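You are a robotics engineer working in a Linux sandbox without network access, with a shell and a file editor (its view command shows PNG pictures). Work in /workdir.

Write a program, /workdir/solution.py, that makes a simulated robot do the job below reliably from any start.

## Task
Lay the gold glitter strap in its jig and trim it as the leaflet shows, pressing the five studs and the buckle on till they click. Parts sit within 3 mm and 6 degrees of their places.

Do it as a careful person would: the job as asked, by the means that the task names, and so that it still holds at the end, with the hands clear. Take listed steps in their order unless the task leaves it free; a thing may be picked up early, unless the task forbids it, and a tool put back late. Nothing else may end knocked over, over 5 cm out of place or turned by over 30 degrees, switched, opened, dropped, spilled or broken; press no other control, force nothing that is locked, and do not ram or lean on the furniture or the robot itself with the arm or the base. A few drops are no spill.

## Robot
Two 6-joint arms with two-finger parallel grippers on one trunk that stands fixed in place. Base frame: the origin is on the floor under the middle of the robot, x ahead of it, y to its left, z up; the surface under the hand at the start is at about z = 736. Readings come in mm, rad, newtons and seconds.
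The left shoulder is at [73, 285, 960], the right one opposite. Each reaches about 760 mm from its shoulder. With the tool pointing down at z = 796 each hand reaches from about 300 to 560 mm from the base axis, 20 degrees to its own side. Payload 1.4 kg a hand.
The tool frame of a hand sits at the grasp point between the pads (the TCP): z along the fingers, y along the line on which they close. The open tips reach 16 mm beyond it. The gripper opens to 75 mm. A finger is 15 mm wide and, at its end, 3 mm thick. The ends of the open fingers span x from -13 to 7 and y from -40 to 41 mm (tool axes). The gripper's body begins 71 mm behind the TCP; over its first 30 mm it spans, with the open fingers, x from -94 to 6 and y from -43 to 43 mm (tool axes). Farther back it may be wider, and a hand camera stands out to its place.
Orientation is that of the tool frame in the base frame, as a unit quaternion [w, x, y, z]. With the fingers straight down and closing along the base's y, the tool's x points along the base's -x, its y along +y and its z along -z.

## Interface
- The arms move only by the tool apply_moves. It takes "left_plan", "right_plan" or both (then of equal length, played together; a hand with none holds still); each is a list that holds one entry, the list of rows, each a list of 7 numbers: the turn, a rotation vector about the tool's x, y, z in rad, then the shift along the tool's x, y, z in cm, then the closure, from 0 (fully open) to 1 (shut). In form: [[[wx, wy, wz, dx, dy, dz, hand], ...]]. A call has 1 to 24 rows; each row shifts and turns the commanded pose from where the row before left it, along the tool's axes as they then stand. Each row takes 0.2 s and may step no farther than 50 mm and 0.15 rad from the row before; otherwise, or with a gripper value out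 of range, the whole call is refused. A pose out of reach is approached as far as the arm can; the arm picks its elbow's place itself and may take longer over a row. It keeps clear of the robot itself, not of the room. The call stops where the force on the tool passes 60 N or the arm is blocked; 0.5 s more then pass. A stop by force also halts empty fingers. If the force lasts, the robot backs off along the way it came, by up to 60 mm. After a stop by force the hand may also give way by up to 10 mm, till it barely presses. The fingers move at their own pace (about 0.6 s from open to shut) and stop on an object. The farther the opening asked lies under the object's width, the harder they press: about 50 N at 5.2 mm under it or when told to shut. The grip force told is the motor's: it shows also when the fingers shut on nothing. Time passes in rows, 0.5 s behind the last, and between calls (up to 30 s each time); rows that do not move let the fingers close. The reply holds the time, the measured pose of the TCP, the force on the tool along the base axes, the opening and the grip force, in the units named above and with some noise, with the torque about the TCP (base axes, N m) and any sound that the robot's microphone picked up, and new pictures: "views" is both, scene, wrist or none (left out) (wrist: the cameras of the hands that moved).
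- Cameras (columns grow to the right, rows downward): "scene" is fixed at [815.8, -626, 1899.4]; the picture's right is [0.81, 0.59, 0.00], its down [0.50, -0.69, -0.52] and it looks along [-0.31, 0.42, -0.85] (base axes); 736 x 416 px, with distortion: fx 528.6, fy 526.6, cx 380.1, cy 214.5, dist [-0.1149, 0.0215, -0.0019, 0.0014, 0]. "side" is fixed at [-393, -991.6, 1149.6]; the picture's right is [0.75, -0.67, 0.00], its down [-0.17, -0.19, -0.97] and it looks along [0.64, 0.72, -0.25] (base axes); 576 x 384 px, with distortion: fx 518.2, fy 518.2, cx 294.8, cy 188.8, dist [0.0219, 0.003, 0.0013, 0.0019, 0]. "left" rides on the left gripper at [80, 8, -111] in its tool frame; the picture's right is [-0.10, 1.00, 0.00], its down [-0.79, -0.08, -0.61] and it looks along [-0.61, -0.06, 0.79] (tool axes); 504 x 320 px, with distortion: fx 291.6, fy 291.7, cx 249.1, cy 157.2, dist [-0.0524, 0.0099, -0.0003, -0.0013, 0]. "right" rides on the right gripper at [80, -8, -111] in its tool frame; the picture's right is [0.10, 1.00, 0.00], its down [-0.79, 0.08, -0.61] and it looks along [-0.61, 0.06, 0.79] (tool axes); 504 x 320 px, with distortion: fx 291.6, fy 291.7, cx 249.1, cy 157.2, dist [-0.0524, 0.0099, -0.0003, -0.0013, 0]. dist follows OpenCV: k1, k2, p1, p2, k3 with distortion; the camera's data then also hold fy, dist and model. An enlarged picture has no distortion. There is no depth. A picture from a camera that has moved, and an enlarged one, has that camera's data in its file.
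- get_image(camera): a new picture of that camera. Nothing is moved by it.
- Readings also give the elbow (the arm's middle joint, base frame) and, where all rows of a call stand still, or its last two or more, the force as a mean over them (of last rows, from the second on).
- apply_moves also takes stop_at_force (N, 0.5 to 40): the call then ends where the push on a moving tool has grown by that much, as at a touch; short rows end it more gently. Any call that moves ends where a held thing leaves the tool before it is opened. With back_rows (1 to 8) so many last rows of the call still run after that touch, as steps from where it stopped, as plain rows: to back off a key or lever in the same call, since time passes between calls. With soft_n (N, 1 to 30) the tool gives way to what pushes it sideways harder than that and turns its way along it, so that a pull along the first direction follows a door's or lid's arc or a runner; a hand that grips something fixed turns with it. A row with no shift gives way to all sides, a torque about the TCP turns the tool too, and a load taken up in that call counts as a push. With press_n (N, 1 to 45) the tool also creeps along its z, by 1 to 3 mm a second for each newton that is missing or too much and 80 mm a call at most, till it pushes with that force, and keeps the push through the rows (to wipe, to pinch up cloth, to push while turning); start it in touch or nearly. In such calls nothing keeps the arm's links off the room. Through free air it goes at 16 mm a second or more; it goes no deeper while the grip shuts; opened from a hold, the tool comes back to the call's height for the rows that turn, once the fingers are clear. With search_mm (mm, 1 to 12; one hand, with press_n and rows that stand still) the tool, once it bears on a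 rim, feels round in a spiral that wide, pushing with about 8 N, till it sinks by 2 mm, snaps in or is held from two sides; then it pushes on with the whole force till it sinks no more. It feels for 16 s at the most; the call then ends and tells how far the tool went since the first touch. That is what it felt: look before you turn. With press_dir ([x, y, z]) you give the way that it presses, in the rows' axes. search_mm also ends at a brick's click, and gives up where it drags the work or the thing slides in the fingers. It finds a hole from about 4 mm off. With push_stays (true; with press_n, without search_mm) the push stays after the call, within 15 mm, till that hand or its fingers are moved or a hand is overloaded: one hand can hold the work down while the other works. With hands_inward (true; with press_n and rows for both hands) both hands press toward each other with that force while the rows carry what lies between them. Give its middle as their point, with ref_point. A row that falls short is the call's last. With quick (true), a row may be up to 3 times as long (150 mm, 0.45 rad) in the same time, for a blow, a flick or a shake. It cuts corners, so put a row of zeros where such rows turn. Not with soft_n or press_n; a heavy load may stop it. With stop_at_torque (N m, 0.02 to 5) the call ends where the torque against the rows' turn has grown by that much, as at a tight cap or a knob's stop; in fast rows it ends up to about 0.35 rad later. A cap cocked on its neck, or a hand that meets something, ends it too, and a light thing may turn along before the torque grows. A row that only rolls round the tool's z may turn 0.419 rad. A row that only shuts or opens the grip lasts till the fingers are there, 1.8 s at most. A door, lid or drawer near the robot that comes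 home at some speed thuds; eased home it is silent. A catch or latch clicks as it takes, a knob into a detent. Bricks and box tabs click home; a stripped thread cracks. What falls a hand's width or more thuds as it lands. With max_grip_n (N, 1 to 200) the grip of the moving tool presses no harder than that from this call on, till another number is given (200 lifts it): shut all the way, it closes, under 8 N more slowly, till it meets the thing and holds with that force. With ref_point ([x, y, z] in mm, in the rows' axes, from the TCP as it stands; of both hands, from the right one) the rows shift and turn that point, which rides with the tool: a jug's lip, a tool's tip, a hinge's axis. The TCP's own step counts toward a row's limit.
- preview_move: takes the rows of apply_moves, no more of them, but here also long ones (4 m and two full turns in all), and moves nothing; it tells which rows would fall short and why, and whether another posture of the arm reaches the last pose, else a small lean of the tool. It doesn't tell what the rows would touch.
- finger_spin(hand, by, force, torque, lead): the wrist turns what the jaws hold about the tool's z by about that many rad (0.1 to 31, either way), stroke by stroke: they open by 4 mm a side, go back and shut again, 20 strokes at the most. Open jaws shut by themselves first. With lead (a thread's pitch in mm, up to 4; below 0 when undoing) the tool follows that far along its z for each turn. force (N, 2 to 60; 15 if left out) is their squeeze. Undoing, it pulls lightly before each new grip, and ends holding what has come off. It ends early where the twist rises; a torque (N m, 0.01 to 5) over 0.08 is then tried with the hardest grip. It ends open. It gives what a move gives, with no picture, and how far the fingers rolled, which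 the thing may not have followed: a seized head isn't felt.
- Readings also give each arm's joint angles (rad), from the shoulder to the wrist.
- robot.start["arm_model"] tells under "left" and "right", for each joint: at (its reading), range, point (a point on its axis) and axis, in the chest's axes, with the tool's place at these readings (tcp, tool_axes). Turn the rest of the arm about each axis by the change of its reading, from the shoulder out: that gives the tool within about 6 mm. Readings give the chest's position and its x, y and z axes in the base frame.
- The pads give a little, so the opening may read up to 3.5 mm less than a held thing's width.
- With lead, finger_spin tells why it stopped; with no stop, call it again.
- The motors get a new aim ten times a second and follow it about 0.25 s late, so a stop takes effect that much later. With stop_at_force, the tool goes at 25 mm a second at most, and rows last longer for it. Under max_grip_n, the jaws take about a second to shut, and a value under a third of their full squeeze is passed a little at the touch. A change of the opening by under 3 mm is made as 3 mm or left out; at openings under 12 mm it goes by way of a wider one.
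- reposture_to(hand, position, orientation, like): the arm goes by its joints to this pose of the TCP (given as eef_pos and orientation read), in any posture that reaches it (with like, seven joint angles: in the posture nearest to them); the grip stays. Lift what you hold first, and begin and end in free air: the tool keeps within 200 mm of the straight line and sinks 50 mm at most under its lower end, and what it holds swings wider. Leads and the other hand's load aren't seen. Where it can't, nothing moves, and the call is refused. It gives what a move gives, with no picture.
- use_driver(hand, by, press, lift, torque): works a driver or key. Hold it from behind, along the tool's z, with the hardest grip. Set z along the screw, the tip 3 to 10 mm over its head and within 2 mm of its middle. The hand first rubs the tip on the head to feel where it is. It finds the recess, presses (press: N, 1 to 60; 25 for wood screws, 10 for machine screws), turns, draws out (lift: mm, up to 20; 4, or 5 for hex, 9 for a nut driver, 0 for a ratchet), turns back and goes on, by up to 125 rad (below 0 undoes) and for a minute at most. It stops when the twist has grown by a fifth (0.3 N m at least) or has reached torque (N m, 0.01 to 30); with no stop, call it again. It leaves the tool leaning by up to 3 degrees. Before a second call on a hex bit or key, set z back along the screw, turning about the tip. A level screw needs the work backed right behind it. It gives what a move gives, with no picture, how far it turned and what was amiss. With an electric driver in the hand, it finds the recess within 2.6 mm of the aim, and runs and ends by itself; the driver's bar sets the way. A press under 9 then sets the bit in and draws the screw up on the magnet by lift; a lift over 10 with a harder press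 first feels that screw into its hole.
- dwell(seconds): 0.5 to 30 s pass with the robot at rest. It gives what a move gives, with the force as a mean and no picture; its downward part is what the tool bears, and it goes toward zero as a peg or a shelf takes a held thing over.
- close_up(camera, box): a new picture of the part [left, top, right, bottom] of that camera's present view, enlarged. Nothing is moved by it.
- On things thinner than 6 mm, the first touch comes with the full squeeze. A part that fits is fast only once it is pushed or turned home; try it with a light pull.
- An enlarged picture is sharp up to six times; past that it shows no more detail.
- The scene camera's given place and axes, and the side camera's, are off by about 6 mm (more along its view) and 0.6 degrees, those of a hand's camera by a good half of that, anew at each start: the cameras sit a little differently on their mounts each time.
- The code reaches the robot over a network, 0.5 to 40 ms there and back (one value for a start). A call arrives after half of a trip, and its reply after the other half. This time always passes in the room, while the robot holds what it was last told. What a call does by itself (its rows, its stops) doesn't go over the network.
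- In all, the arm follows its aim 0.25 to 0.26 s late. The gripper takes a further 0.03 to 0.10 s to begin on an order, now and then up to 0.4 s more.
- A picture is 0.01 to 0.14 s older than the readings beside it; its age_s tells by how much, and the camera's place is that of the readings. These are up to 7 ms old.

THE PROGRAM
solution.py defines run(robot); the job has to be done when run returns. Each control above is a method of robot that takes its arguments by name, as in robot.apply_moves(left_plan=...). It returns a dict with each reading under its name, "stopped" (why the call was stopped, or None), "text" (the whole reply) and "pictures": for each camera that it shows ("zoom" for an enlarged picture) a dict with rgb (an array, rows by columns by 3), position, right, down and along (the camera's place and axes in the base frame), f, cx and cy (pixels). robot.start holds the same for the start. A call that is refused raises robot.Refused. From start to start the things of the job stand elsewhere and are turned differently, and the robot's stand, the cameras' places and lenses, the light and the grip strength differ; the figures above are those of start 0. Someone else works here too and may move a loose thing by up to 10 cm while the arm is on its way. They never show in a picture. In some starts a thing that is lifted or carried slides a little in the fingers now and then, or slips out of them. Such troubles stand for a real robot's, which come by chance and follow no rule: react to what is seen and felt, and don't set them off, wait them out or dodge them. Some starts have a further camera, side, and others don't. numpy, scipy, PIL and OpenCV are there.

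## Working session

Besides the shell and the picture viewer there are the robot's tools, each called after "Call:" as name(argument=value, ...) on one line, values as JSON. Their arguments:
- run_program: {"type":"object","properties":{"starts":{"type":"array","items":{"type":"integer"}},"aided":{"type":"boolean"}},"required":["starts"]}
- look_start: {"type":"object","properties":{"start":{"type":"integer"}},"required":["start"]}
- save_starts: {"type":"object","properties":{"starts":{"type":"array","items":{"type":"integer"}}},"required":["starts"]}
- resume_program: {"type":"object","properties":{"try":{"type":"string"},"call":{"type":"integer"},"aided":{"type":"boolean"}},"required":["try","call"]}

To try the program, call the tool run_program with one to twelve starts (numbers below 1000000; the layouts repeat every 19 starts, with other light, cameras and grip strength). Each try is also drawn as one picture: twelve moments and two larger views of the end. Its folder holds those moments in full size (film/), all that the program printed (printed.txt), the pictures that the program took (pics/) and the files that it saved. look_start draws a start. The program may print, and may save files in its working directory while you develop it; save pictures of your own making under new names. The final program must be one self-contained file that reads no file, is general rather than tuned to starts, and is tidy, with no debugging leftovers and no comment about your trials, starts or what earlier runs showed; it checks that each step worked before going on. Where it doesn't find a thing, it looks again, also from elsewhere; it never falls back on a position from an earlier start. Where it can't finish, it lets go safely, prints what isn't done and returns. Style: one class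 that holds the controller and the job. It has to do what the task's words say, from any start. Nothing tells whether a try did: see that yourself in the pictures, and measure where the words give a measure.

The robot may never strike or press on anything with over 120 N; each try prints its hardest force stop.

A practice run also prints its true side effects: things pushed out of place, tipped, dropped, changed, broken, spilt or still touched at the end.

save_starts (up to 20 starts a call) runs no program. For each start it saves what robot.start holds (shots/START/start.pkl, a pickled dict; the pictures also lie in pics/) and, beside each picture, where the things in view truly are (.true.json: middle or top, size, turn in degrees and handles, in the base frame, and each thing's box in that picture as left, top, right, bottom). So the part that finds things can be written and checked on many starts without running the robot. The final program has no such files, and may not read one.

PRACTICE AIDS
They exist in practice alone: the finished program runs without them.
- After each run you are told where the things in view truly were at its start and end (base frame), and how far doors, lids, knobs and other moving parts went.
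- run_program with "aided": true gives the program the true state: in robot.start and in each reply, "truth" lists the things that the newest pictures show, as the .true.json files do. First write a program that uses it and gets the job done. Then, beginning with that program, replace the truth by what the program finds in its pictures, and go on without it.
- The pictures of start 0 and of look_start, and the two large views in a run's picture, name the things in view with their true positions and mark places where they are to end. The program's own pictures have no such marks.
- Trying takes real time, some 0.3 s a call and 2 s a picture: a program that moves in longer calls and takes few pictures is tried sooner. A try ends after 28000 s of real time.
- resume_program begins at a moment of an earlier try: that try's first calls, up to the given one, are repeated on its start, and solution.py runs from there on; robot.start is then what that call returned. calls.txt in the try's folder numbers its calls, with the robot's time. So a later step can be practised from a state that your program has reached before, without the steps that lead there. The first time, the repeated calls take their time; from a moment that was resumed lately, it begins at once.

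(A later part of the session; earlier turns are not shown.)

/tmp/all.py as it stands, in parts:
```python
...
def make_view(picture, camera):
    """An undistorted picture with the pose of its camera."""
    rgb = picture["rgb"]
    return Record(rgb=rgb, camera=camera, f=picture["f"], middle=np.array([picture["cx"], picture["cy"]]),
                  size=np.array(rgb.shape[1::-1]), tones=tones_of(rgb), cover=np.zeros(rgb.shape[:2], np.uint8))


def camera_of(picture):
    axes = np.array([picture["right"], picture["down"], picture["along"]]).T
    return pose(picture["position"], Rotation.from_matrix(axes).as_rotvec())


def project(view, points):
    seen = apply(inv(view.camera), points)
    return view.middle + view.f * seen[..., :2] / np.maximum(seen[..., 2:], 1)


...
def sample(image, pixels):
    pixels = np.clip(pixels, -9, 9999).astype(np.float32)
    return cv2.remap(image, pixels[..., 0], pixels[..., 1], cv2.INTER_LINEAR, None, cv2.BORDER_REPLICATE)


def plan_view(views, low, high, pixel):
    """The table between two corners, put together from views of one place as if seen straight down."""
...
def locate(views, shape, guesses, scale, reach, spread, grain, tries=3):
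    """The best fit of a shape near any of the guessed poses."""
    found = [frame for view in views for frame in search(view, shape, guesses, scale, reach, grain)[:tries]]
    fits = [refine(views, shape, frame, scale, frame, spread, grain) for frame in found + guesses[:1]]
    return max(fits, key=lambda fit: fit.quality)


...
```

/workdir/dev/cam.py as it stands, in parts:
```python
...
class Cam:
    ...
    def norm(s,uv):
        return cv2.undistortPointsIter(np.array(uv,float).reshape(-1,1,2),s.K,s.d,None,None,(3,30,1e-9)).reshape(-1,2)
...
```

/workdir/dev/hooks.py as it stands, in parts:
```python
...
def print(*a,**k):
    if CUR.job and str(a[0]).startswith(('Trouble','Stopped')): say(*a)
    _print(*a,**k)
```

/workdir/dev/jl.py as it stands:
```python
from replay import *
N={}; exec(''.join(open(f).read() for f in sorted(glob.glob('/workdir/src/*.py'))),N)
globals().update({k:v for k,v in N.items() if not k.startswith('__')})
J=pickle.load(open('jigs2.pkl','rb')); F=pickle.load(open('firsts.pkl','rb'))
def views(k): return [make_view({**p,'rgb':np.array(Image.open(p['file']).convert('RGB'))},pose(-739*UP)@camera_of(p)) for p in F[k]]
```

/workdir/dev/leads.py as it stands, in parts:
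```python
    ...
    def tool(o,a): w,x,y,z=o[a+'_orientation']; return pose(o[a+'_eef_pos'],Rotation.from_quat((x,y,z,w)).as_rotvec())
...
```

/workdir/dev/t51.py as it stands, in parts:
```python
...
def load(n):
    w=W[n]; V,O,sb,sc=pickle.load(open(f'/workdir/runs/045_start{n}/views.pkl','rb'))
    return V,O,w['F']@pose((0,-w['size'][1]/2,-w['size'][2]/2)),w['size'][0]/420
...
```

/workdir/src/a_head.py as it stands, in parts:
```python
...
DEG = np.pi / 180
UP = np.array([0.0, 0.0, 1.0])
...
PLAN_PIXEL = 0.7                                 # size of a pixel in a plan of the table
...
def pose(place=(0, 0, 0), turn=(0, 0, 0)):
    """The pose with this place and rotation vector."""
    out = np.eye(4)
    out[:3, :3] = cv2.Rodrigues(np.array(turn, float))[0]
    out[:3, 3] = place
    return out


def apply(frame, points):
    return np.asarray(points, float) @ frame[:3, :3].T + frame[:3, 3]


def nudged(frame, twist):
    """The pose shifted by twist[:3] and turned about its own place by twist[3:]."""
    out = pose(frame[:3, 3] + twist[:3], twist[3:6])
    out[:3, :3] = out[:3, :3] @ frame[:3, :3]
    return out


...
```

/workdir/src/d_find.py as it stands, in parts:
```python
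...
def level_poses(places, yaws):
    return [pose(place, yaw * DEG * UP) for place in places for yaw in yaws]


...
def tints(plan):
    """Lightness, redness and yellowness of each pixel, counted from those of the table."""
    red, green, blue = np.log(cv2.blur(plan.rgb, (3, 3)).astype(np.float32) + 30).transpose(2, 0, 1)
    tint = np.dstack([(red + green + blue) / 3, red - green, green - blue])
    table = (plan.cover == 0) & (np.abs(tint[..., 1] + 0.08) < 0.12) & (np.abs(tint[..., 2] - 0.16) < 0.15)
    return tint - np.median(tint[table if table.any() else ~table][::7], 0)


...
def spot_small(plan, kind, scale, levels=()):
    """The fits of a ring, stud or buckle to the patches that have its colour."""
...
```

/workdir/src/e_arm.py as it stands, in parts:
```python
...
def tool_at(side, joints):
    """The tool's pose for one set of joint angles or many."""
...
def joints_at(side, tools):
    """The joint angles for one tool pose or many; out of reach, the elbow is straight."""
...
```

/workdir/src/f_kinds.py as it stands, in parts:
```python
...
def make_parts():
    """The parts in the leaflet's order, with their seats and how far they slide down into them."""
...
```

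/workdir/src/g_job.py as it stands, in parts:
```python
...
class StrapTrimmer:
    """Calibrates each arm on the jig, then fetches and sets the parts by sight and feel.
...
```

View /workdir/dev/a.png

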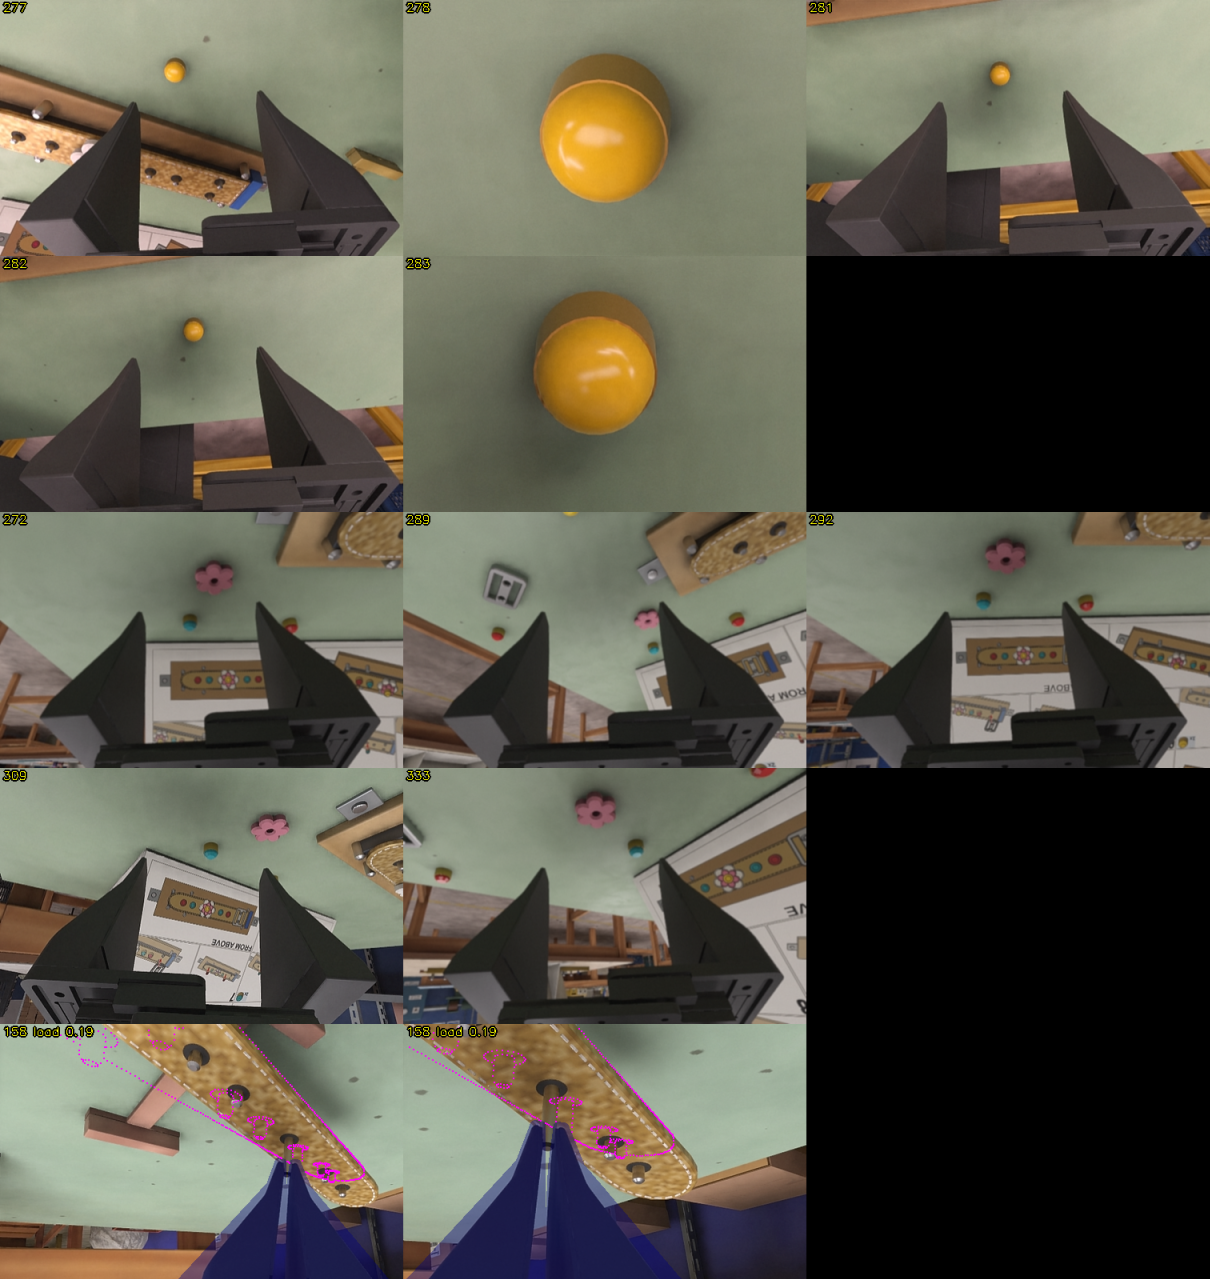

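```bash
cd /workdir/dev && sed -i 's/^FORCE=1/FORCE=0/' hooks.py && cat > t67.py <<'EOF'
from jl import *
import re
from multiprocessing import Pool
P_=make_parts(); K={'large':P_[1].kind,'small':P_[2].kind,'yellow':P_[3].kind,'teal':P_[4].kind,'red':P_[6].kind,'trim':P_[8].kind}
def one(d):
    out=[]
    try: T=open(d+'/trace.txt').read()
    except: return out
    cal={m[0]:(float(m[1]),np.array(m[2].split(),float)*DEG,np.array(m[3].split(),float)*[1,1,1,DEG,DEG,DEG]) for m in re.findall(r'CAL (\w+) scale (\S+) off \[(.*?)\] mount \[(.*?)\]',T)}
    if len(cal)<2: return out
    s,L=pickle.load(open(d+'/log.pkl','rb'))
    class R: start=s
    job=StrapTrimmer(R); arms={a.name:a for a in job.arms}
    P=sorted(glob.glob(d+'/pics/*_zoom.png'),key=lambda p:int(os.path.basename(p).split('_')[0]))
    Z=[(i+1,l) for i,l in enumerate(L) if 'zoom' in l[2]['pictures']]
    plans=[int(x) for x in re.findall(r'(\d+) PLAN (?!strap)',T)][:14]; sc=cal['left'][0]
    for n in plans:
        nx=[(i,l,p) for (i,l),p in zip(Z,P) if i>n][:1]
        if not nx: continue
        i,l,p=nx[0]; c=l[1]['camera']
        if c=='scene' or l[1]['box'][2]-l[1]['box'][0]<480: continue
        a=arms[c]; pic={**l[2]['pictures']['zoom'],'rgb':np.array(Image.open(p).convert('RGB'))}
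        q=joints_at(a.side,camera_of(pic)@inv(a.told_mount)); tool=tool_at(a.side,q+cal[c][1])
        tr=[t for t in l[2].get('truth') or [] if t['name'].split()[0] in K and t['tilt']<5]
        if not tr: continue
        t=min(tr,key=lambda t:norm(np.array(t['centre'])[:2]-tool[:2,3]))
        z=t['centre'][2]-t['size'][2]/2; v=make_view(pic,pose(-z*UP)@tool@nudged(a.told_mount,cal[c][2])); at=np.array([*t['centre'][:2],0.])
        if norm(at[:2]-tool[:2,3])>40: continue
        plan=plan_view([v],at[:2]-140,at[:2]+140,PLAN_PIXEL); k=K[t['name'].split()[0]]
        fit=locate([plan],k.shape,level_poses([at],t['yaw']+np.array([0,-4,4])),sc,14,(9,9,6,.03,.03,.1),.9)
        if fit.quality<.25: out.append((t['name'].split()[0],d[-12:],i,fit.quality,None,0)); continue
        px=project(plan,apply(fit.frame,sc*k.skin))
        best=max([f.quality for f in spot_small(plan,k,sc) if norm(f.frame[:2,3]-fit.frame[:2,3])<5]+[0])
        out.append((t['name'].split()[0],d[-12:],i,fit.quality,sample(tints(plan),px[None])[0],best))
    return out
if __name__=='__main__':
    D=[d for d in sorted(glob.glob('/workdir/runs/0[45]*')) if d.split('/')[-1]>'042' and '045_' not in d]
    pickle.dump(sum(Pool(2).map(one,D,1),[]),open('tints.pkl','wb'))
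EOF
cat > t68.py <<'EOF'
import pickle,numpy as np
np.set_printoptions(precision=2,suppress=True,linewidth=170)
R=pickle.load(open('tints.pkl','rb'))
for k in ('large','small','yellow','teal','red','trim'):
    r=[x for x in R if x[0]==k and x[4] is not None]; M=np.array([np.median(x[4],0) for x in r])
    print(k,len(r),'nofit',sum(x[0]==k and x[4] is None for x in R),*[np.percentile(M[:,j],(0,3,50,97,100)) for j in range(3)],'spot',np.sort([x[5] for x in r])[:9])
EOF
time python3 t67.py && python3 t68.py; python3 - <<'EOF'
import glob,re,numpy as np,collections
rows=collections.defaultdict(list)
for f in sorted(glob.glob('/workdir/runs/04[4-9]_*/trace.txt')):
    cur=None
    for l in open(f).read().split('\n'):
        m=re.match(r'\d+ (PLAN|INSPECT|FIND) (\w+ \w+)',l)
        if m: cur=m.groups()
        elif re.match(r'\d+ (INSPECT|FIND)',l): cur=None
        m=re.match(r'(\d+) see q ([\d.]+)',l)
        if m and cur and cur[0]=='PLAN' and 'strap' not in cur[1]: rows[cur[1].replace(' left','').replace(' right','').split()[-1]].append(float(m[2]))
for k,q in rows.items(): print(k,len(q),np.sort(q)[:8],np.median(q))
EOF
```

```text
large 106 nofit 5 [0.03 0.13 0.31 0.49 0.61] [0.01 0.06 0.1  0.14 0.15] [-0.18 -0.15 -0.1  -0.06 -0.05] spot [0.   0.26 0.27 0.27 0.3  0.3  0.31 0.32 0.32]
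small 123 nofit 6 [-0.26 -0.21  0.05  0.3   0.44] [0.35 0.4  0.48 0.57 0.59] [-0.36 -0.34 -0.28 -0.18 -0.16] spot [0. 0. 0. 0. 0. 0. 0. 0. 0.]
yellow 101 nofit 11 [-0.37 -0.33 -0.14  0.06  0.28] [0.15 0.17 0.23 0.33 0.33] [0.37 0.44 0.71 0.93 1.1 ] spot [0.   0.   0.03 0.09 0.12 0.21 0.24 0.24 0.32]
teal 186 nofit 20 [-0.58 -0.51 -0.35 -0.11  0.09] [-1.04 -0.95 -0.75 -0.52 -0.39] [-0.22 -0.19 -0.09 -0.02  0.02] spot [0.   0.   0.   0.   0.   0.   0.21 0.21 0.22]
red 202 nofit 12 [-0.8  -0.72 -0.53 -0.31 -0.14] [0.55 0.68 1.01 1.19 1.29] [-0.56 -0.45 -0.24 -0.04  0.  ] spot [0.   0.   0.   0.18 0.19 0.21 0.22 0.22 0.22]
trim 105 nofit 9 [-0.43 -0.36 -0.03  0.36  0.4 ] [0.05 0.06 0.09 0.13 0.17] [-0.16 -0.15 -0.11 -0.06 -0.04] spot [0.24 0.26 0.26 0.27 0.27 0.27 0.27 0.27 0.29]
white 221 [0.02 0.02 0.11 0.46 0.47 0.48 0.48 0.49] 0.55
pink 224 [0.03 0.03 0.04 0.54 0.54 0.54 0.54 0.54] 0.605
stud 201 [0.16 0.43 0.46 0.46 0.46 0.47 0.48 0.49] 0.58
teal 397 [0.1  0.11 0.45 0.5  0.5  0.53 0.53 0.53] 0.63
red 421 [0.05 0.1  0.5  0.55 0.58 0.59 0.59 0.59] 0.68
buckle 241 [0.44 0.48 0.49 0.5  0.51 0.52 0.52 0.53] 0.68
real	3m11.756s
user	6m18.369s
sys	0m1.446s
```

```bash
cd /workdir && ls && wc -l src/*.py && cat src/f_kinds.py && cat dev/ed.py dev/mk.sh
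```

```text
bak
dev
pics
runs
shots
solution.py
src
start0
   99 src/a_head.py
  174 src/b_shapes.py
  173 src/c_vision.py
  146 src/d_find.py
   57 src/e_arm.py
   66 src/f_kinds.py
  460 src/g_job.py
  436 src/h_job.py
 1611 total
# ---------------------------------------------------------------- the kinds of parts

def make_kind(shape, radius, symmetry, widths, tint, skin, grip_at=(0, 0, 2.3)):
    """A kind of part. widths: its width between the jaws for each yaw of the hand, in degrees."""
    return Record(shape=shape, radius=radius, symmetry=symmetry, widths=widths, tint=tint,
                  skin=skin, grip_at=np.array(grip_at, float), round=symmetry > 6, height=shape.points[:, 2].max())


def make_parts():
    """The parts in the leaflet's order, with their seats and how far they slide down into them."""
    def ring(radius, tint):
        return make_kind(ring_shape(radius), radius, 6, {0: 1.84 * radius}, tint, circle(0.6 * radius, 8))

    def stud(head, tint):
        return make_kind(stud_shape(head), 7.5, 36, {0: 15}, tint, circle(4.5, 11.5))

    jewel = [(7, 8), (6.47, 10.45), (3.94, 13)]
    bead = [(7.2 * np.cos(angle), 8 + 5 * np.sin(angle)) for angle in np.linspace(0, 1.4, 6)]
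    strap = make_kind(strap_shape(), 115, 1, dict.fromkeys(range(0, 360, 10), 5),
                      [(-0.8, 0.7), (0.02, 0.4), (0.05, 2)], None, (*POSTS[0], 10))
    white = ring(23, [(0.05, 2), (-0.06, 0.18), (-0.32, -0.02)])
    pink = ring(16, [(-0.15, 2), (0.17, 0.65), (-0.55, -0.08)])
    yellow = stud(bead, [(-0.5, 2), (-0.02, 0.3), (0.3, 3)])
    teal = stud(jewel, [(-0.9, 0.4), (-3, -0.25), (-0.4, 0.15)])
    red = stud(jewel, [(-1.1, -0.08), (0.55, 3), (-0.6, 0.1)])
    buckle = make_kind(buckle_shape(), 26, 2, {0: 46, 90: 34}, [(-0.4, 2), (-0.06, 0.2), (-0.32, -0.02)],
                       np.array(list(product((-14.5, 14.5), range(-15, 16, 5), [8]))))
    steps = [("strap", strap, (0.3, -0.3, BED + 1.2), 0, 4.3, 100),
             ("large white ring", white, (*POSTS[0], STRAP_TOP), 0, 23, 0),
             ("small pink ring", pink, (*POSTS[0], STRAP_TOP + 8), 30, 15, 0),
             ("yellow stud", yellow, (*POSTS[0], STRAP_TOP + 16), 0, 7.4, 0),
             ("first teal stud", teal, (*POSTS[1], STRAP_TOP), 0, 7, 0),
             ("second teal stud", teal, (*POSTS[2], STRAP_TOP), 0, 7, 0),
             ("first red stud", red, (*POSTS[3], STRAP_TOP), 0, 7, 0),
             ("second red stud", red, (*POSTS[4], STRAP_TOP), 0, 7, 0),
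             ("buckle", buckle, (*POSTS[5:].mean(0), STRAP_TOP), 0, 7, 11)]
    return [Record(step=step, name=name, kind=kind, place=np.array(place, float), yaw=yaw * DEG, slide=slide,
                   span=span, clicks=step > 2, frame=np.eye(4), known=None, halt=None, halts=0, turns=0, troubles=0,
                   lost=True, sought=False, seated=False, clicked=False, checked=False)
            for step, (name, kind, place, yaw, slide, span) in enumerate(steps)]


def grips_on(kind, scale, frame):
    """The ways to hold a part: the tool's poses in the part's frame, one for each turn that looks alike."""
    origin, toppled = pose(scale * kind.grip_at), is_toppled(kind, frame)
    ways = product(kind.widths.items(), (0, -10, -20, -30, 10, 20, 30, 40, 47), (0, -4, 4) if kind.round else (0,))
    if toppled:  # where there is room, the hand leans over the stud's head, to swing that up
        origin = inv(slanted(kind, scale, lean(frame))) @ origin
        ways = [((180 * (tilt > 0), kind.widths[0]), tilt, 0) for tilt in (0, -20, -28, -35, 8, 25, 32, 40)]
    tools, widths, costs = [], [], []
    for (yaw, width), tilt, shift in ways:
        on_pad = np.array([-0.5 + 0.12 * tilt + shift, 0, 16])
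        lowest = np.array([FINGER_FRONT if tilt > 0 else FINGER[0][1], 0, 16])
        tool = hand_pose((0, 0, 0), 0, tilt * DEG)
        tool[:3, 3] = -apply(tool, on_pad)[0], 0, -apply(tool, lowest)[2]
        tools.append(like_turns(kind) @ origin @ pose(turn=yaw * DEG * UP) @ tool)
        widths.append(scale * width)
        may_tip = (kind.symmetry == 1) * np.cos(yaw * DEG) ** 2
        costs.append(abs(shift) / 4 + 1.5 * may_tip + 10 * (toppled and abs(tilt) < 15))
    return Record(tools=np.array(tools), widths=np.array(widths), costs=np.array(costs))


def like_turns(kind):
    return np.array(level_poses([(0, 0, 0)], np.arange(kind.symmetry) * 360 / kind.symmetry))


import glob
def sub(old,new,count=1):
    hits=[f for f in sorted(glob.glob('/workdir/src/*.py')) if old in open(f).read()]
    assert hits,('MISSING',old[:70])
    n=sum(open(f).read().count(old) for f in hits); assert count is None or n==count,('COUNT',n,old[:70])
    for f in hits: s=open(f).read(); open(f,'w').write(s.replace(old,new))
def method(name,new,indent='    '):
    import re
    for f in sorted(glob.glob('/workdir/src/*.py')):
        s=open(f).read(); m=re.search(rf'^{indent}def {name}\(.*\n(?:(?:{indent} .*)?\n)*',s,re.M)
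        if m:
            body=m[0]; tail=body[len(body.rstrip('\n')):]
            open(f,'w').write(s[:m.start()]+(new.strip('\n')+tail if new else '')+s[m.end():]); return
    raise KeyError(name)
def func(name,new): method(name,new,'')
cd /workdir; cat src/*.py dev/wrap.py > solution.py; python3 -c "import ast;ast.parse(open('solution.py').read())"; mkdir -p bak; cat src/*.py > bak/$(date +%d%H%M).py
```

```bash
cd /workdir && cat src/g_job.py
```

```text
# ---------------------------------------------------------------- the controller and the job

class StrapTrimmer:
    """Calibrates each arm on the jig, then fetches and sets the parts by sight and feel.

    Once the jig is found, all poses are in its frame. A step that fails raises RuntimeError.
    """

    def __init__(self, robot):
        self.robot, self.reading = robot, robot.start
        self.scale = 1.0
        self.parts = make_parts()
        self.strap = self.parts[0]
        self.jig = Record(kind=Record(shape=jig_shape()), frame=np.eye(4), known=np.eye(4), lost=False, seated=False)
        self.leaflet, self.rest, self.ruled_out, self.scanned, self.ill_poses = [], [], [], [], []
        self.scene_base = pose(-TABLE * UP)
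        self.arms = [self.make_arm("left", 1), self.make_arm("right", -1)]

    def make_arm(self, name, side):
        model = self.robot.start["arm_model"][name]
        tool = pose(model["tcp"] + 960 * UP, Rotation.from_matrix(np.transpose(model["tool_axes"])).as_rotvec())
        mount = inv(tool) @ camera_of(self.robot.start["pictures"][name])
        home = park_pose(side, np.array(self.robot.start["pictures"]["scene"]["position"]))
        return Record(name=name, side=side, aim=joints_at(side, tool), gap=OPEN, told_mount=mount, mount=mount,
                      base=self.scene_base, offsets=np.zeros(6), tips=None, sightings=[], home=home, parked=False,
                      load=None, gripped=None, held=None, troubles=0)

    # ------------------------------------------------------------ where the hands are

    def joints(self, arm):
        w, x, y, z = self.reading[arm.name + "_orientation"]
        return joints_at(arm.side, pose(self.reading[arm.name + "_eef_pos"],
                                        Rotation.from_quat((x, y, z, w)).as_rotvec()))

    def hand(self, arm, joints=None):
        """The true pose of the tool, now or at these readings of the joints."""
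        return arm.base @ tool_at(arm.side, (self.joints(arm) if joints is None else joints) + arm.offsets)

    def solve(self, arm, tools):
        return joints_at(arm.side, inv(arm.base) @ tools) - arm.offsets

    def effects(self, arm, frame):
        """How a frame that rides on the tool shifts and turns with each joint."""
        turned = self.hand(arm, self.joints(arm) + 1e-4 * np.eye(6)) @ frame
        return np.array([twist_between(self.hand(arm) @ frame, moved) for moved in turned]) * 1e4

    def gap(self, arm):
        return self.reading[arm.name + "_finger_gap"]

    def force(self, arm):
        return self.reading[arm.name + "_ft_force"][2]

    # ------------------------------------------------------------ keeping clear

    def clouds(self, thing, frame=None):
        if frame is None:
            frame = self.seat(thing) if thing.seated and thing is not self.strap else thing.frame
        return [] if thing.lost else [apply(frame, self.scale * cloud) for cloud in thing.kind.shape.clouds]

    def obstacles(self, but=None):
        clouds = [apply(self.scene_base, block(*sides)) for sides in BODY] + self.clouds(self.jig) + self.rest
        if self.leaflet:
            clouds.append((np.vstack(self.leaflet)[:, None] + block(*[(-8, 8)] * 3)[:8]).reshape(-1, 3))
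        others = [part for part in self.parts if part is not but and not (part.seated and but is self.strap)]
        return clouds + [cloud for part in others for cloud in self.clouds(part)]

    def room(self, tools, balls, obstacles, enough):
        centres = balls[0] @ tools[:, :3, :3].transpose(0, 2, 1) + tools[:, None, :3, 3]
        return clearance(obstacles, centres, balls[1], enough)

    def stretch(self, arm, tools):
        """How near the arm comes to its limits at each pose: 0 if far, infinite if beyond."""
        joints = self.solve(arm, tools)
        left = np.minimum(joints - JOINT_LOW, JOINT_HIGH - joints) - JOINT_SPARE
        return np.where(left.min(-1) < 0, np.inf, 3 * (np.maximum(0, 1 - left / JOINT_EASE) ** 2).sum(-1))

    def strain(self, arm, tools, gap=None, but=None):
        """How ill the hand would come down to each of these poses; with a gap, counting what is in its way."""
        cost = ((np.arccos(np.clip(-tools[:, 2, 2], -1, 1)) - 0.25 * tools[:, 2, 0]) / 0.45) ** 2
        cost += np.maximum(self.stretch(arm, tools), self.stretch(arm, raised(tools, LIFT)))
        for ill in self.ill_poses:
            cost += 1.5 * np.exp(-(((tools - ill) / (0.7, 0.7, 0.7, 70)) ** 2).sum((1, 2)))
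        able = np.isfinite(cost)
        if gap is not None and able.any():
            balls = hand_balls(gap)
            tips = apply(tools[able][0], balls[0])[:, 2].min()
            obstacles = [cloud for cloud in self.obstacles(but) if cloud[:, 2].max() > tips - 0.5]
            room = np.min([self.room(raised(tools[able], lift), balls, obstacles, 5) for lift in (0, 8, 25)], 0)
            cost[able] += ((5 - room) / 3) ** 2 + np.minimum(room + 1, 0) ** 2
        at_jig = able & (np.abs(tools[:, :2, 3]) < (130, 30)).all(1)
        cost[at_jig] += 0.3 * tools[at_jig, 0, 0] ** 2  # looking along the jig, the camera sees less of it
        if but and but.clicks and at_jig.any():
            joints = self.solve(arm, tools[at_jig])
            cost[at_jig] += 5 * np.maximum(effort(arm.side, joints, self.push(arm, joints, -52 * UP)) - 0.9, 0) ** 2
        return cost

    # ------------------------------------------------------------ moving

    def send(self, arm, path):
        """Lead the aim of an arm's joints along a path."""
        rows = []
        for goal in np.clip(path, JOINT_LOW, JOINT_HIGH):
            change = np.abs(goal - arm.aim)
            count = int(max(change.sum() / 0.14, change[:4].sum() / 0.07)) + 1
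            for joints in np.linspace(arm.aim, goal, count + 1)[1:]:
                step = twist_between(np.eye(4), inv(tool_at(arm.side, arm.aim)) @ tool_at(arm.side, joints))
                rows.append(np.r_[step[3:], step[:3] / 10, 1 - arm.gap / OPEN].round(7).tolist())
                arm.aim = joints
        for first in range(0, len(rows), 24):
            self.reading = self.listen(self.robot.apply_moves(**{arm.name + "_plan": [rows[first:first + 24]]}))
            stopped = self.reading["stopped"]
            if stopped or re.search("short by|leant on", self.reading["text"]):
                self.renew_aim(arm)
                raise RuntimeError(stopped or "the arm can't follow its path")

    def renew_aim(self, arm):
        """Set an arm's aim to where the arm is: after a stop or a short row, it is no longer known."""
        arm.aim = self.joints(arm)
        place, turn, angles = (self.reading[arm.name + key] for key in ("_eef_pos", "_orientation", "_joint angles"))
        with suppress(self.robot.Refused):
            self.reading = self.listen(self.robot.reposture_to(hand=arm.name, position=place, orientation=turn,
                                                               like=angles))

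    def listen(self, reply):
        """Note the snap of a part that goes home, and the pop of one that comes off."""
        for sound in re.findall("snap|pop", str(reply.get("heard"))):
            nearest = min((part for part in self.parts if part.clicks), key=lambda part: min(
                norm(apply(self.hand(arm), BETWEEN_TIPS)[:2] - self.seat(part)[:2, 3]) for arm in self.arms))
            nearest.clicked = sound == "snap"
        return reply

    def set_gap(self, arm, gap):
        arm.gap = min(gap, OPEN)
        self.send(arm, [arm.aim] * 3)

    def lower(self, arm, depth):
        """Lower the hand along a straight line, with the lead that its aim has now."""
        start, lead = self.hand(arm), arm.aim - self.joints(arm)
        self.send(arm, [self.solve(arm, raised(start, -step)) + lead
                        for step in np.linspace(0, depth, int(depth / 4) + 2)[1:]])

    def lift(self, arm):
        start = self.hand(arm)
        self.send(arm, [self.joints(arm)] + [self.solve(arm, raised(start, height)) + LIFT_LEAD
                                             for height in (0, 3, 6, 9, 13, 18, 25, 35, LIFT)])

    def settle(self, arm, goal, within):
        """Correct the aim until the soft joints have brought the hand to a pose.

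        Each try comes from above, so that the friction stays alike, and asks a little less.
        """
        wind_up = self.solve(arm, raised(goal, 6)) - self.solve(arm, goal)
        for attempt, slack in enumerate((0, 0, 0, 0.1, 0.2, 0.4, 0.6, 0.9, 1.2, 1.6, 2, 3, 4)):
            hand, near = self.hand(arm), within + slack
            miss = twist_between(hand, goal)
            miss[3:] *= norm(miss[3:]) > 0.01 + 0.005 * near
            if norm(miss[:2]) < near and abs(miss[2]) < near and not miss[3:].any():
                return
            if apart(hand, goal) > 70 or attempt and np.abs(arm.aim - self.joints(arm)).max() > 0.07:
                break
            change = self.solve(arm, nudged(hand, miss)) - self.joints(arm)
            if attempt > 1:  # damped, as a nearly straight arm overshoots
                effects = self.effects(arm, np.eye(4)) * LEVER
                change = np.linalg.solve(effects @ effects.T + 40 ** 2 * np.eye(6), effects @ (miss * LEVER))
            aim = arm.aim + (0.7 if attempt else 1) * change
            self.send(arm, [aim + wind_up, aim])
        raise RuntimeError("something keeps the hand from its place")

    def travel(self, arm, goal, margin=20, within=5):
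        """Go to a pose above the work, raising the hand or drawing the arm in as far as things in the way ask."""
        self.park(but=arm)
        arm.parked = False
        balls, obstacles = hand_balls(arm.gap), self.obstacles(arm.load)
        if arm.load:
            points = apply(arm.held, self.scale * arm.load.kind.shape.points[::23])
            balls = np.r_[balls[0], points], np.r_[balls[1], np.zeros(len(points))]

        def risk(corners):
            path = np.vstack(list(map(np.linspace, corners, corners[1:], (10, 50, 10))))
            room = self.room(self.hand(arm, path), balls, obstacles, margin)
            return np.exp(-5 * room / margin) @ norm(np.gradient(path, axis=0), axis=1)

        ends = np.array([self.joints(arm), self.solve(arm, goal)])
        detours = [ends + share * (tucked - ends) * (0, 1, 1, 1, 1, 0)
                   for tucked, share in product(TUCKED, (0, 0.15, 0.3, 0.5, 0.75, 1))]
        detours += [np.clip(self.solve(arm, raised(self.hand(arm, ends), rise)),
                            JOINT_LOW + JOINT_SPARE, JOINT_HIGH - JOINT_SPARE) for rise in (30, 60)]
        self.send(arm, min((np.insert(ends, 1, detour, axis=0) for detour in detours), key=risk)[1:])
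        self.settle(arm, goal, within)

    def park(self, but=None):
        for arm in self.arms:
            if arm is not but and not arm.parked:
                self.travel(arm, arm.base @ arm.home, 30, within=60)
                arm.parked = True

    def push(self, arm, joints, force, point=BETWEEN_TIPS):
        """The aim with which a point of the tool bears on something with a force, at these joint angles."""
        work = [self.hand(arm, joints + step)[..., :3, :] @ (*point, 1) @ force for step in 1e-4 * np.eye(7, 6)]
        return joints + (np.array(work[:6]) - work[6]).T * 1e4 / JOINT_STIFFNESS

    def bear_down(self, arm, force):
        """Slowly make the fingertips press on what they touch or hold with just this force."""
        self.send(arm, np.linspace(arm.aim, self.push(arm, self.joints(arm), -force * UP), 5)[1:])

    def wrist_step(self, arm, shift, yaw):
        """The turn of the wrist's joints alone that shifts the load sideways and turns it about the vertical."""
        return np.r_[0, 0, 0, np.linalg.solve(self.effects(arm, arm.held)[3:, (0, 1, 5)].T, (*shift[:2], yaw))]

    # ------------------------------------------------------------ looking

    def zoom(self, name, camera, points):
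        """A picture of a camera, enlarged so that it just holds these points."""
        lens = self.robot.start["pictures"][name]
        size = np.array(lens["rgb"].shape[1::-1])
        seen = apply(inv(camera), points)
        flat = np.clip(seen[:, :2] / np.maximum(seen[:, 2:], 1), -1.1, 1.1)
        flat *= 1 + lens["dist"][0] * (flat ** 2).sum(1, keepdims=True)
        pixels = np.clip(flat * lens["f"] + (lens["cx"], lens["cy"]), 0, size)
        half = size * np.clip((np.ptp(pixels, axis=0) / size).max(), 1 / 6, 1) / 2
        middle = np.clip((pixels.min(0) + pixels.max(0)) / 2, half, size - half)
        box = np.r_[middle - half, middle + half].round().astype(int).tolist()
        return self.listen(self.robot.close_up(camera=name, box=box))["pictures"]["zoom"]

    def snap(self, arm, place, radius):
        """A hand camera's view of what lies round a place, with the fingers masked."""
        camera = self.hand(arm) @ arm.mount
        picture = self.zoom(arm.name, camera, place + circle(radius, 0) * (1, 0.8, 1) @ camera[:3, :3].T)
        joints = joints_at(arm.side, camera_of(picture) @ inv(arm.told_mount))
        tool = self.hand(arm, joints)
        view = make_view(picture, tool @ arm.mount)
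        view.joints, view.tool = joints, tool
        fingers = finger_clouds(self.gap(arm)) + [block((-94, 6), (-75, 75), (-85, -66))]
        cover(view, [apply(tool, cloud) for cloud in fingers], 0.8 if arm.tips else 5)
        return view

    def snap_along(self, arm, frame, reach):
        """Two views that together hold the jig or the strap."""
        return [self.snap(arm, apply(frame, (self.scale * x, 0, 10)), 55 + reach) for x in (-65, 65)]

    def overview(self):
        """The scene camera's whole view, and enlarged views of its parts that may show the table."""
        size = np.array(self.robot.start["pictures"]["scene"]["rgb"].shape[1::-1])
        table = apply(self.scene_base, list(product(range(190, 760, 20), range(-560, 560, 20), [TABLE])))
        views = []
        for corner, span in [((0, 0), 1)] + [(corner, 0.35) for corner in product((0, 0.325, 0.65), repeat=2)]:
            box = np.r_[size * corner, size * corner + size * span].round().astype(int)
            if views and not ((project(views[0], table) > box[:2]) & (project(views[0], table) < box[2:])).all(1).any():
                continue
            picture = self.robot.close_up(camera="scene", box=box.tolist())["pictures"]["zoom"]
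            views.append(make_view(picture, self.scene_base @ camera_of(picture)))
        return views

    # ------------------------------------------------------------ finding the work

    def first_views(self):
        """Views to seek the jig in: those of the scene camera, then those of each hand held high over the table."""
        for arm in self.arms:
            self.send(arm, [joints_at(arm.side, arm.home)])
            arm.parked = True
        yield self.overview()
        for arm, (x, y) in product(self.arms, ((370, 220), (370, 310), (250, 310))):
            self.travel(arm, arm.base @ hand_pose((x, arm.side * y, 1000), -1.1 * arm.side), within=60)
            yield [self.snap(arm, (440, 0, 0), 900)]

    def find_jig(self):
        """Find the jig and make its frame the frame of the work; a hand's camera gives that only roughly."""
        for count, views in enumerate(self.first_views()):
            for fit in sorted(spot_jig(plan_view(views, (150, -450), (750, 500), 1.5)), key=lambda fit: -fit.quality):
                if fit.quality * fit.share ** 0.5 > 1.45 * GOOD_FIT:
                    eye, rough = views[0].camera[:3, 3], count > 0
                    self.scale = eye[2] / (eye[2] - fit.frame[2, 3])
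                    to_jig = inv(pose(eye + self.scale * (fit.frame[:3, 3] - eye), heading(fit.frame) * UP))
                    self.scene_base = self.arms[0].base = self.arms[1].base = to_jig @ self.scene_base
                    self.first = Record(base=self.scene_base, scale=self.scale, eye=apply(to_jig, eye), rough=rough)
                    return
        raise RuntimeError("the jig is nowhere to be seen")

    def survey(self, hand_views):
        """Note where the leaflet and the rest stand; the scene camera's views."""
        self.park()
        views = self.overview()
        plan = plan_view(views, (-750, -220), (750, 750), 2.5)
        self.leaflet, self.rest = spot_leaflet([plan, *hand_views]), spot_rest(plan)
        return views

    def face_leaflet(self, arm):
        """A hand camera's view of what stands behind the jig, from high up in front of the arm's foot."""
        foot, middle = np.array([60, arm.side * 300, 1000]), np.array([0, 220, 130])
        x, y, _ = apply(inv(arm.base), middle) - foot
        with suppress(RuntimeError):
            self.travel(arm, arm.base @ pose(foot, np.arctan2(y, x) * UP) @ hand_pose((300, 0, 0), 0, 0.65), 45)
        return self.snap(arm, middle, 900)

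    def spot(self, plan, kind, thorough=False):
        """The likely poses of loose parts of a kind in a plan, best first; if thorough, also toppled or on the jig."""
        plan, scale, fits = Record(**{**vars(plan), "cover": plan.cover.copy()}), self.scale, []
        cover(plan, self.leaflet[:1], 3)
        if kind is self.strap.kind:
            fits = spot_strap(plan, kind, scale)
        else:
            margin, known = (3, self.parts) if thorough else (1, [part for part in self.parts if part.seated])
            cover(plan, [cloud for part in known if part is not self.strap for cloud in self.clouds(part)], margin)
            if thorough:
                levels = scale * np.array([10, BED + STRAP_TOP])
                fits = spot_small(plan, kind, scale, levels) + spot_toppled(plan, kind, scale, kind.tint, levels)
            cover(plan, self.rest + self.clouds(self.jig) + self.clouds(self.strap), margin)
            fits += spot_toppled(plan, kind, scale, GOLD) if thorough else spot_small(plan, kind, scale)
        frames = []
        for fit in sorted(fits, key=lambda fit: -fit.quality):
            if fit.quality > 0.18 and all(norm(fit.frame[:2, 3] - frame[:2, 3]) > kind.radius for frame in frames):
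                frames.append(fit.frame)
        return frames

    def note_parts(self, views, parts, thorough=False):
        """Note where the loose ones of these parts show in the scene camera's views."""
        plan, spotted, taken = plan_view(views, *TABLE_TOP, PLAN_PIXEL), {}, list(self.ruled_out)
        for part in sorted((part for part in parts if not part.seated), key=lambda part: part.lost):
            if id(part.kind) not in spotted:
                spotted[id(part.kind)] = self.spot(plan, part.kind, thorough)
            for frame in spotted[id(part.kind)]:
                if all(kind is not part.kind or norm((frame - other)[:2, 3]) > 12 for kind, other in taken):
                    part.frame, part.lost = frame, False
                    taken.append((part.kind, frame))
                    break

    def recognise(self, arm, part, frame):
        """Whether a part lies as it was spotted. A stud that only seemed toppled may be of any colour."""
        return self.sight(arm, part, frame, 10) and is_toppled(part.kind, part.frame) >= is_toppled(part.kind, frame)

    def look_round(self, arm, part, place, thorough=False):
        """Look for a part round a place with a hand's camera; whether it is there."""
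        plan = plan_view([self.snap(arm, place, 400)], place[:2] - 140, place[:2] + 140, PLAN_PIXEL)
        frames = sorted(self.spot(plan, part.kind, thorough)[:3], key=lambda frame: norm(frame[:3, 3] - place))
        part.lost = not any(self.recognise(arm, part, frame) for frame in frames)
        return not part.lost

    def confirm(self, arm, part):
        """Measure a loose part with a hand's camera, or note that it isn't anywhere near."""
        frame = part.frame
        if part is self.strap:
            found = self.sight(arm, part, frame, 25)
        else:
            found = is_toppled(part.kind, frame) and self.recognise(arm, part, frame)
        if not found and not any(self.look_round(arm, part, frame[:3, 3], thorough) for thorough in (False, True)):
            self.rule_out(part, frame)

    def rule_out(self, part, frame):
        part.lost = True
        self.ruled_out.append((part.kind, frame))

    def viewpoints(self, arm, place, sways, distances):
        """The free poses from which a hand's camera sees a place."""
        tools = np.array([hand_pose(place, yaw * DEG, tilt * DEG) @ pose(turn=(sway * DEG, 0, 0)) @ pose((40, 0, -away))
                          for yaw, tilt, sway, away in product(range(0, 360, 15), (-15, 0, 15, 30), sways, distances)])
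        tools = tools[self.stretch(arm, tools) < 2]
        return tools[self.room(tools, hand_balls(OPEN), self.obstacles(), 50) > 45] if len(tools) else tools

    def scan(self, place):
        """Look for all missing parts round a place, with the camera of the hand on that side."""
        arm = self.arms[int(apply(inv(self.scene_base), place)[1] < 0)]
        tools = self.viewpoints(arm, place, (0,), (110, 180))
        if len(tools):
            arm.gap = OPEN
            self.travel(arm, tools[(self.strain(arm, tools) + self.solve(arm, tools)[:, 5] ** 2).argmin()], 45)
            for part in self.parts:
                if part.lost:
                    self.look_round(arm, part, place, thorough=True)

    def find(self, part):
        """Search for a missing part: by the scene camera, then by the hands', outward from where it seemed to be."""
        part.sought = True
        self.park()
        views = self.overview()
        self.note_parts(views, self.parts)
        if part.lost and sum(kind is part.kind for kind, _ in self.ruled_out) < 4:
            self.note_parts(views, [part], thorough=True)
        for place in sorted(product(range(-350, 351, 140), (-130, 0, 130), [0]),
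                            key=lambda place: norm(place - part.frame[:3, 3]) + 150 * self.scanned.count(place)):
            if part.lost:
                self.scanned.append(place)
                self.scan(np.array(place, float))
        if part.lost:
            self.ruled_out.clear()
            raise RuntimeError(f"the {part.name} is nowhere to be seen")

    # ------------------------------------------------------------ calibrating

    def calibrate(self, arm):
        """Learn the errors of an arm's joints and of its camera's mount from views of the jig."""
        tools = self.viewpoints(arm, (0, 0, 15), (-20, 0, 20), (110, 180))
        joints = self.solve(arm, tools) * (2, 1, 1, 1, 1, 0.5)
        novelty = 9 - np.abs(joints[:, 4:]).sum(1) - np.abs(tools[:, 2, 0]) + tools[:, 2, 3] / 200
        self.set_gap(arm, OPEN)
        for _ in range(14):
            choice = np.where(self.stretch(arm, tools) < 2.5, novelty, -1).argmax()
            novelty = np.minimum(novelty, norm(joints - joints[choice], axis=1))
            with suppress(RuntimeError):  # any pose that the hand has got to will do
                self.travel(arm, tools[choice], 45)
            if not arm.tips:
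                self.sight_fingertips(arm)
            self.sight_jig(arm)
            if len(arm.sightings) >= 8 and arm.tips:
                return
        if len(arm.sightings) < 3:
            raise RuntimeError(f"the {arm.name} hand's camera doesn't see the jig")

    def sight_fingertips(self, arm):
        views = [make_view(self.zoom(arm.name, arm.mount, [(FINGER_FRONT, side * OPEN / 2, 8)]), arm.told_mount)
                 for side in (-1, 1)]
        for view in views:
            cover(view, [block((-90, 9), (-60, 60), (-60, -5))], 0)
        shape = make_shape([[cloud] for cloud in finger_clouds(OPEN, (FINGER[0], (-25, -37, 10)))], spacing=0.3)
        guesses = [pose(depth * arm.told_mount[:3, 2]) for depth in (0, -3, 3, -6, 6, -9, 9)]
        fit = locate(views, shape, guesses, 1, 10, (5, 5, 5, 0.004, 0.004, 0.004), 0.4, 7)
        if fit.quality > 0.5:
            arm.tips = Record(seen=apply(inv(arm.told_mount) @ fit.frame, BETWEEN_TIPS))
            self.fit_arms()

    def sight_jig(self, arm):
        reach = 35 + 25 * self.first.rough if len(arm.sightings) < 3 else 12
        views = self.snap_along(arm, np.eye(4), reach)
        tilts = [(0, 0), (3, 0), (-3, 0), (0, 3), (0, -3)]
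        guesses = [pose(z * UP, np.array([*tilt, yaw]) * DEG)
                   for z, yaw, tilt in product((0, -10, 10, -20, 20), (0, -3, 3, -6, 6), tilts)]
        spread = (20, 20, 20, 0.1, 0.1, 0.1)
        fit = locate(views, self.jig.kind.shape, guesses[:reach * 4], self.scale, reach, spread, 1.5, 4)
        for grain in (1.5, 0.8):
            fit = refine(views, self.jig.kind.shape, fit.frame, self.scale, fit.frame, spread, grain)
        if fit.quality > 0.4 and np.trace(fit.doubt) < 2:
            seen = inv(views[0].camera) @ fit.frame
            seen[:3, 3] /= self.scale
            doubt = fit.doubt + np.diag(np.square((0.7, 0.7, 0.4, 0.003, 0.003, 0.003)))
            arm.sightings.append(Record(joints=views[0].joints, seen=seen, weight=inv(np.linalg.cholesky(doubt))))
            self.fit_arms()

    def fit_arms(self):
        """Fit the work's scale and each arm's base, camera mount and joint offsets to all sightings."""
        spread = np.r_[15, 15, 12, [3.5] * 3, [0.006] * 3, [0.04] * 6]
        first, arms = self.first, [arm for arm in self.arms if arm.tips or arm.sightings]

        def misses(values):
            self.scale, found = first.scale * (1 + (0.06 if first.rough else 0.02) * values[0]), []
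            self.scene_base = pose(30 * first.rough * values[1:4], 0.05 * first.rough * values[4] * UP) @ first.base
            for arm, errors in zip(arms, values[5:].reshape(-1, 15) * spread):
                arm.base = pose(errors[:3]) @ self.scene_base
                arm.mount, arm.offsets = nudged(arm.told_mount, errors[3:9]), errors[9:]
                if arm.tips:
                    found.append((apply(arm.mount, arm.tips.seen) - BETWEEN_TIPS) / 0.3)
                for sighting in arm.sightings:
                    seen = sighting.seen.copy()
                    seen[:3, 3] *= self.scale
                    jig = self.hand(arm, sighting.joints) @ arm.mount @ seen
                    found.append(sighting.weight @ twist_between(np.eye(4), jig))
            return np.concatenate([values, *found])

        misses(least_squares(misses, np.zeros(5 + 15 * len(arms)), loss="soft_l1", f_scale=2, max_nfev=25).x)
        if not first.rough:
            self.scene_base = pose(first.eye * (self.scale / first.scale - 1)) @ first.base
```

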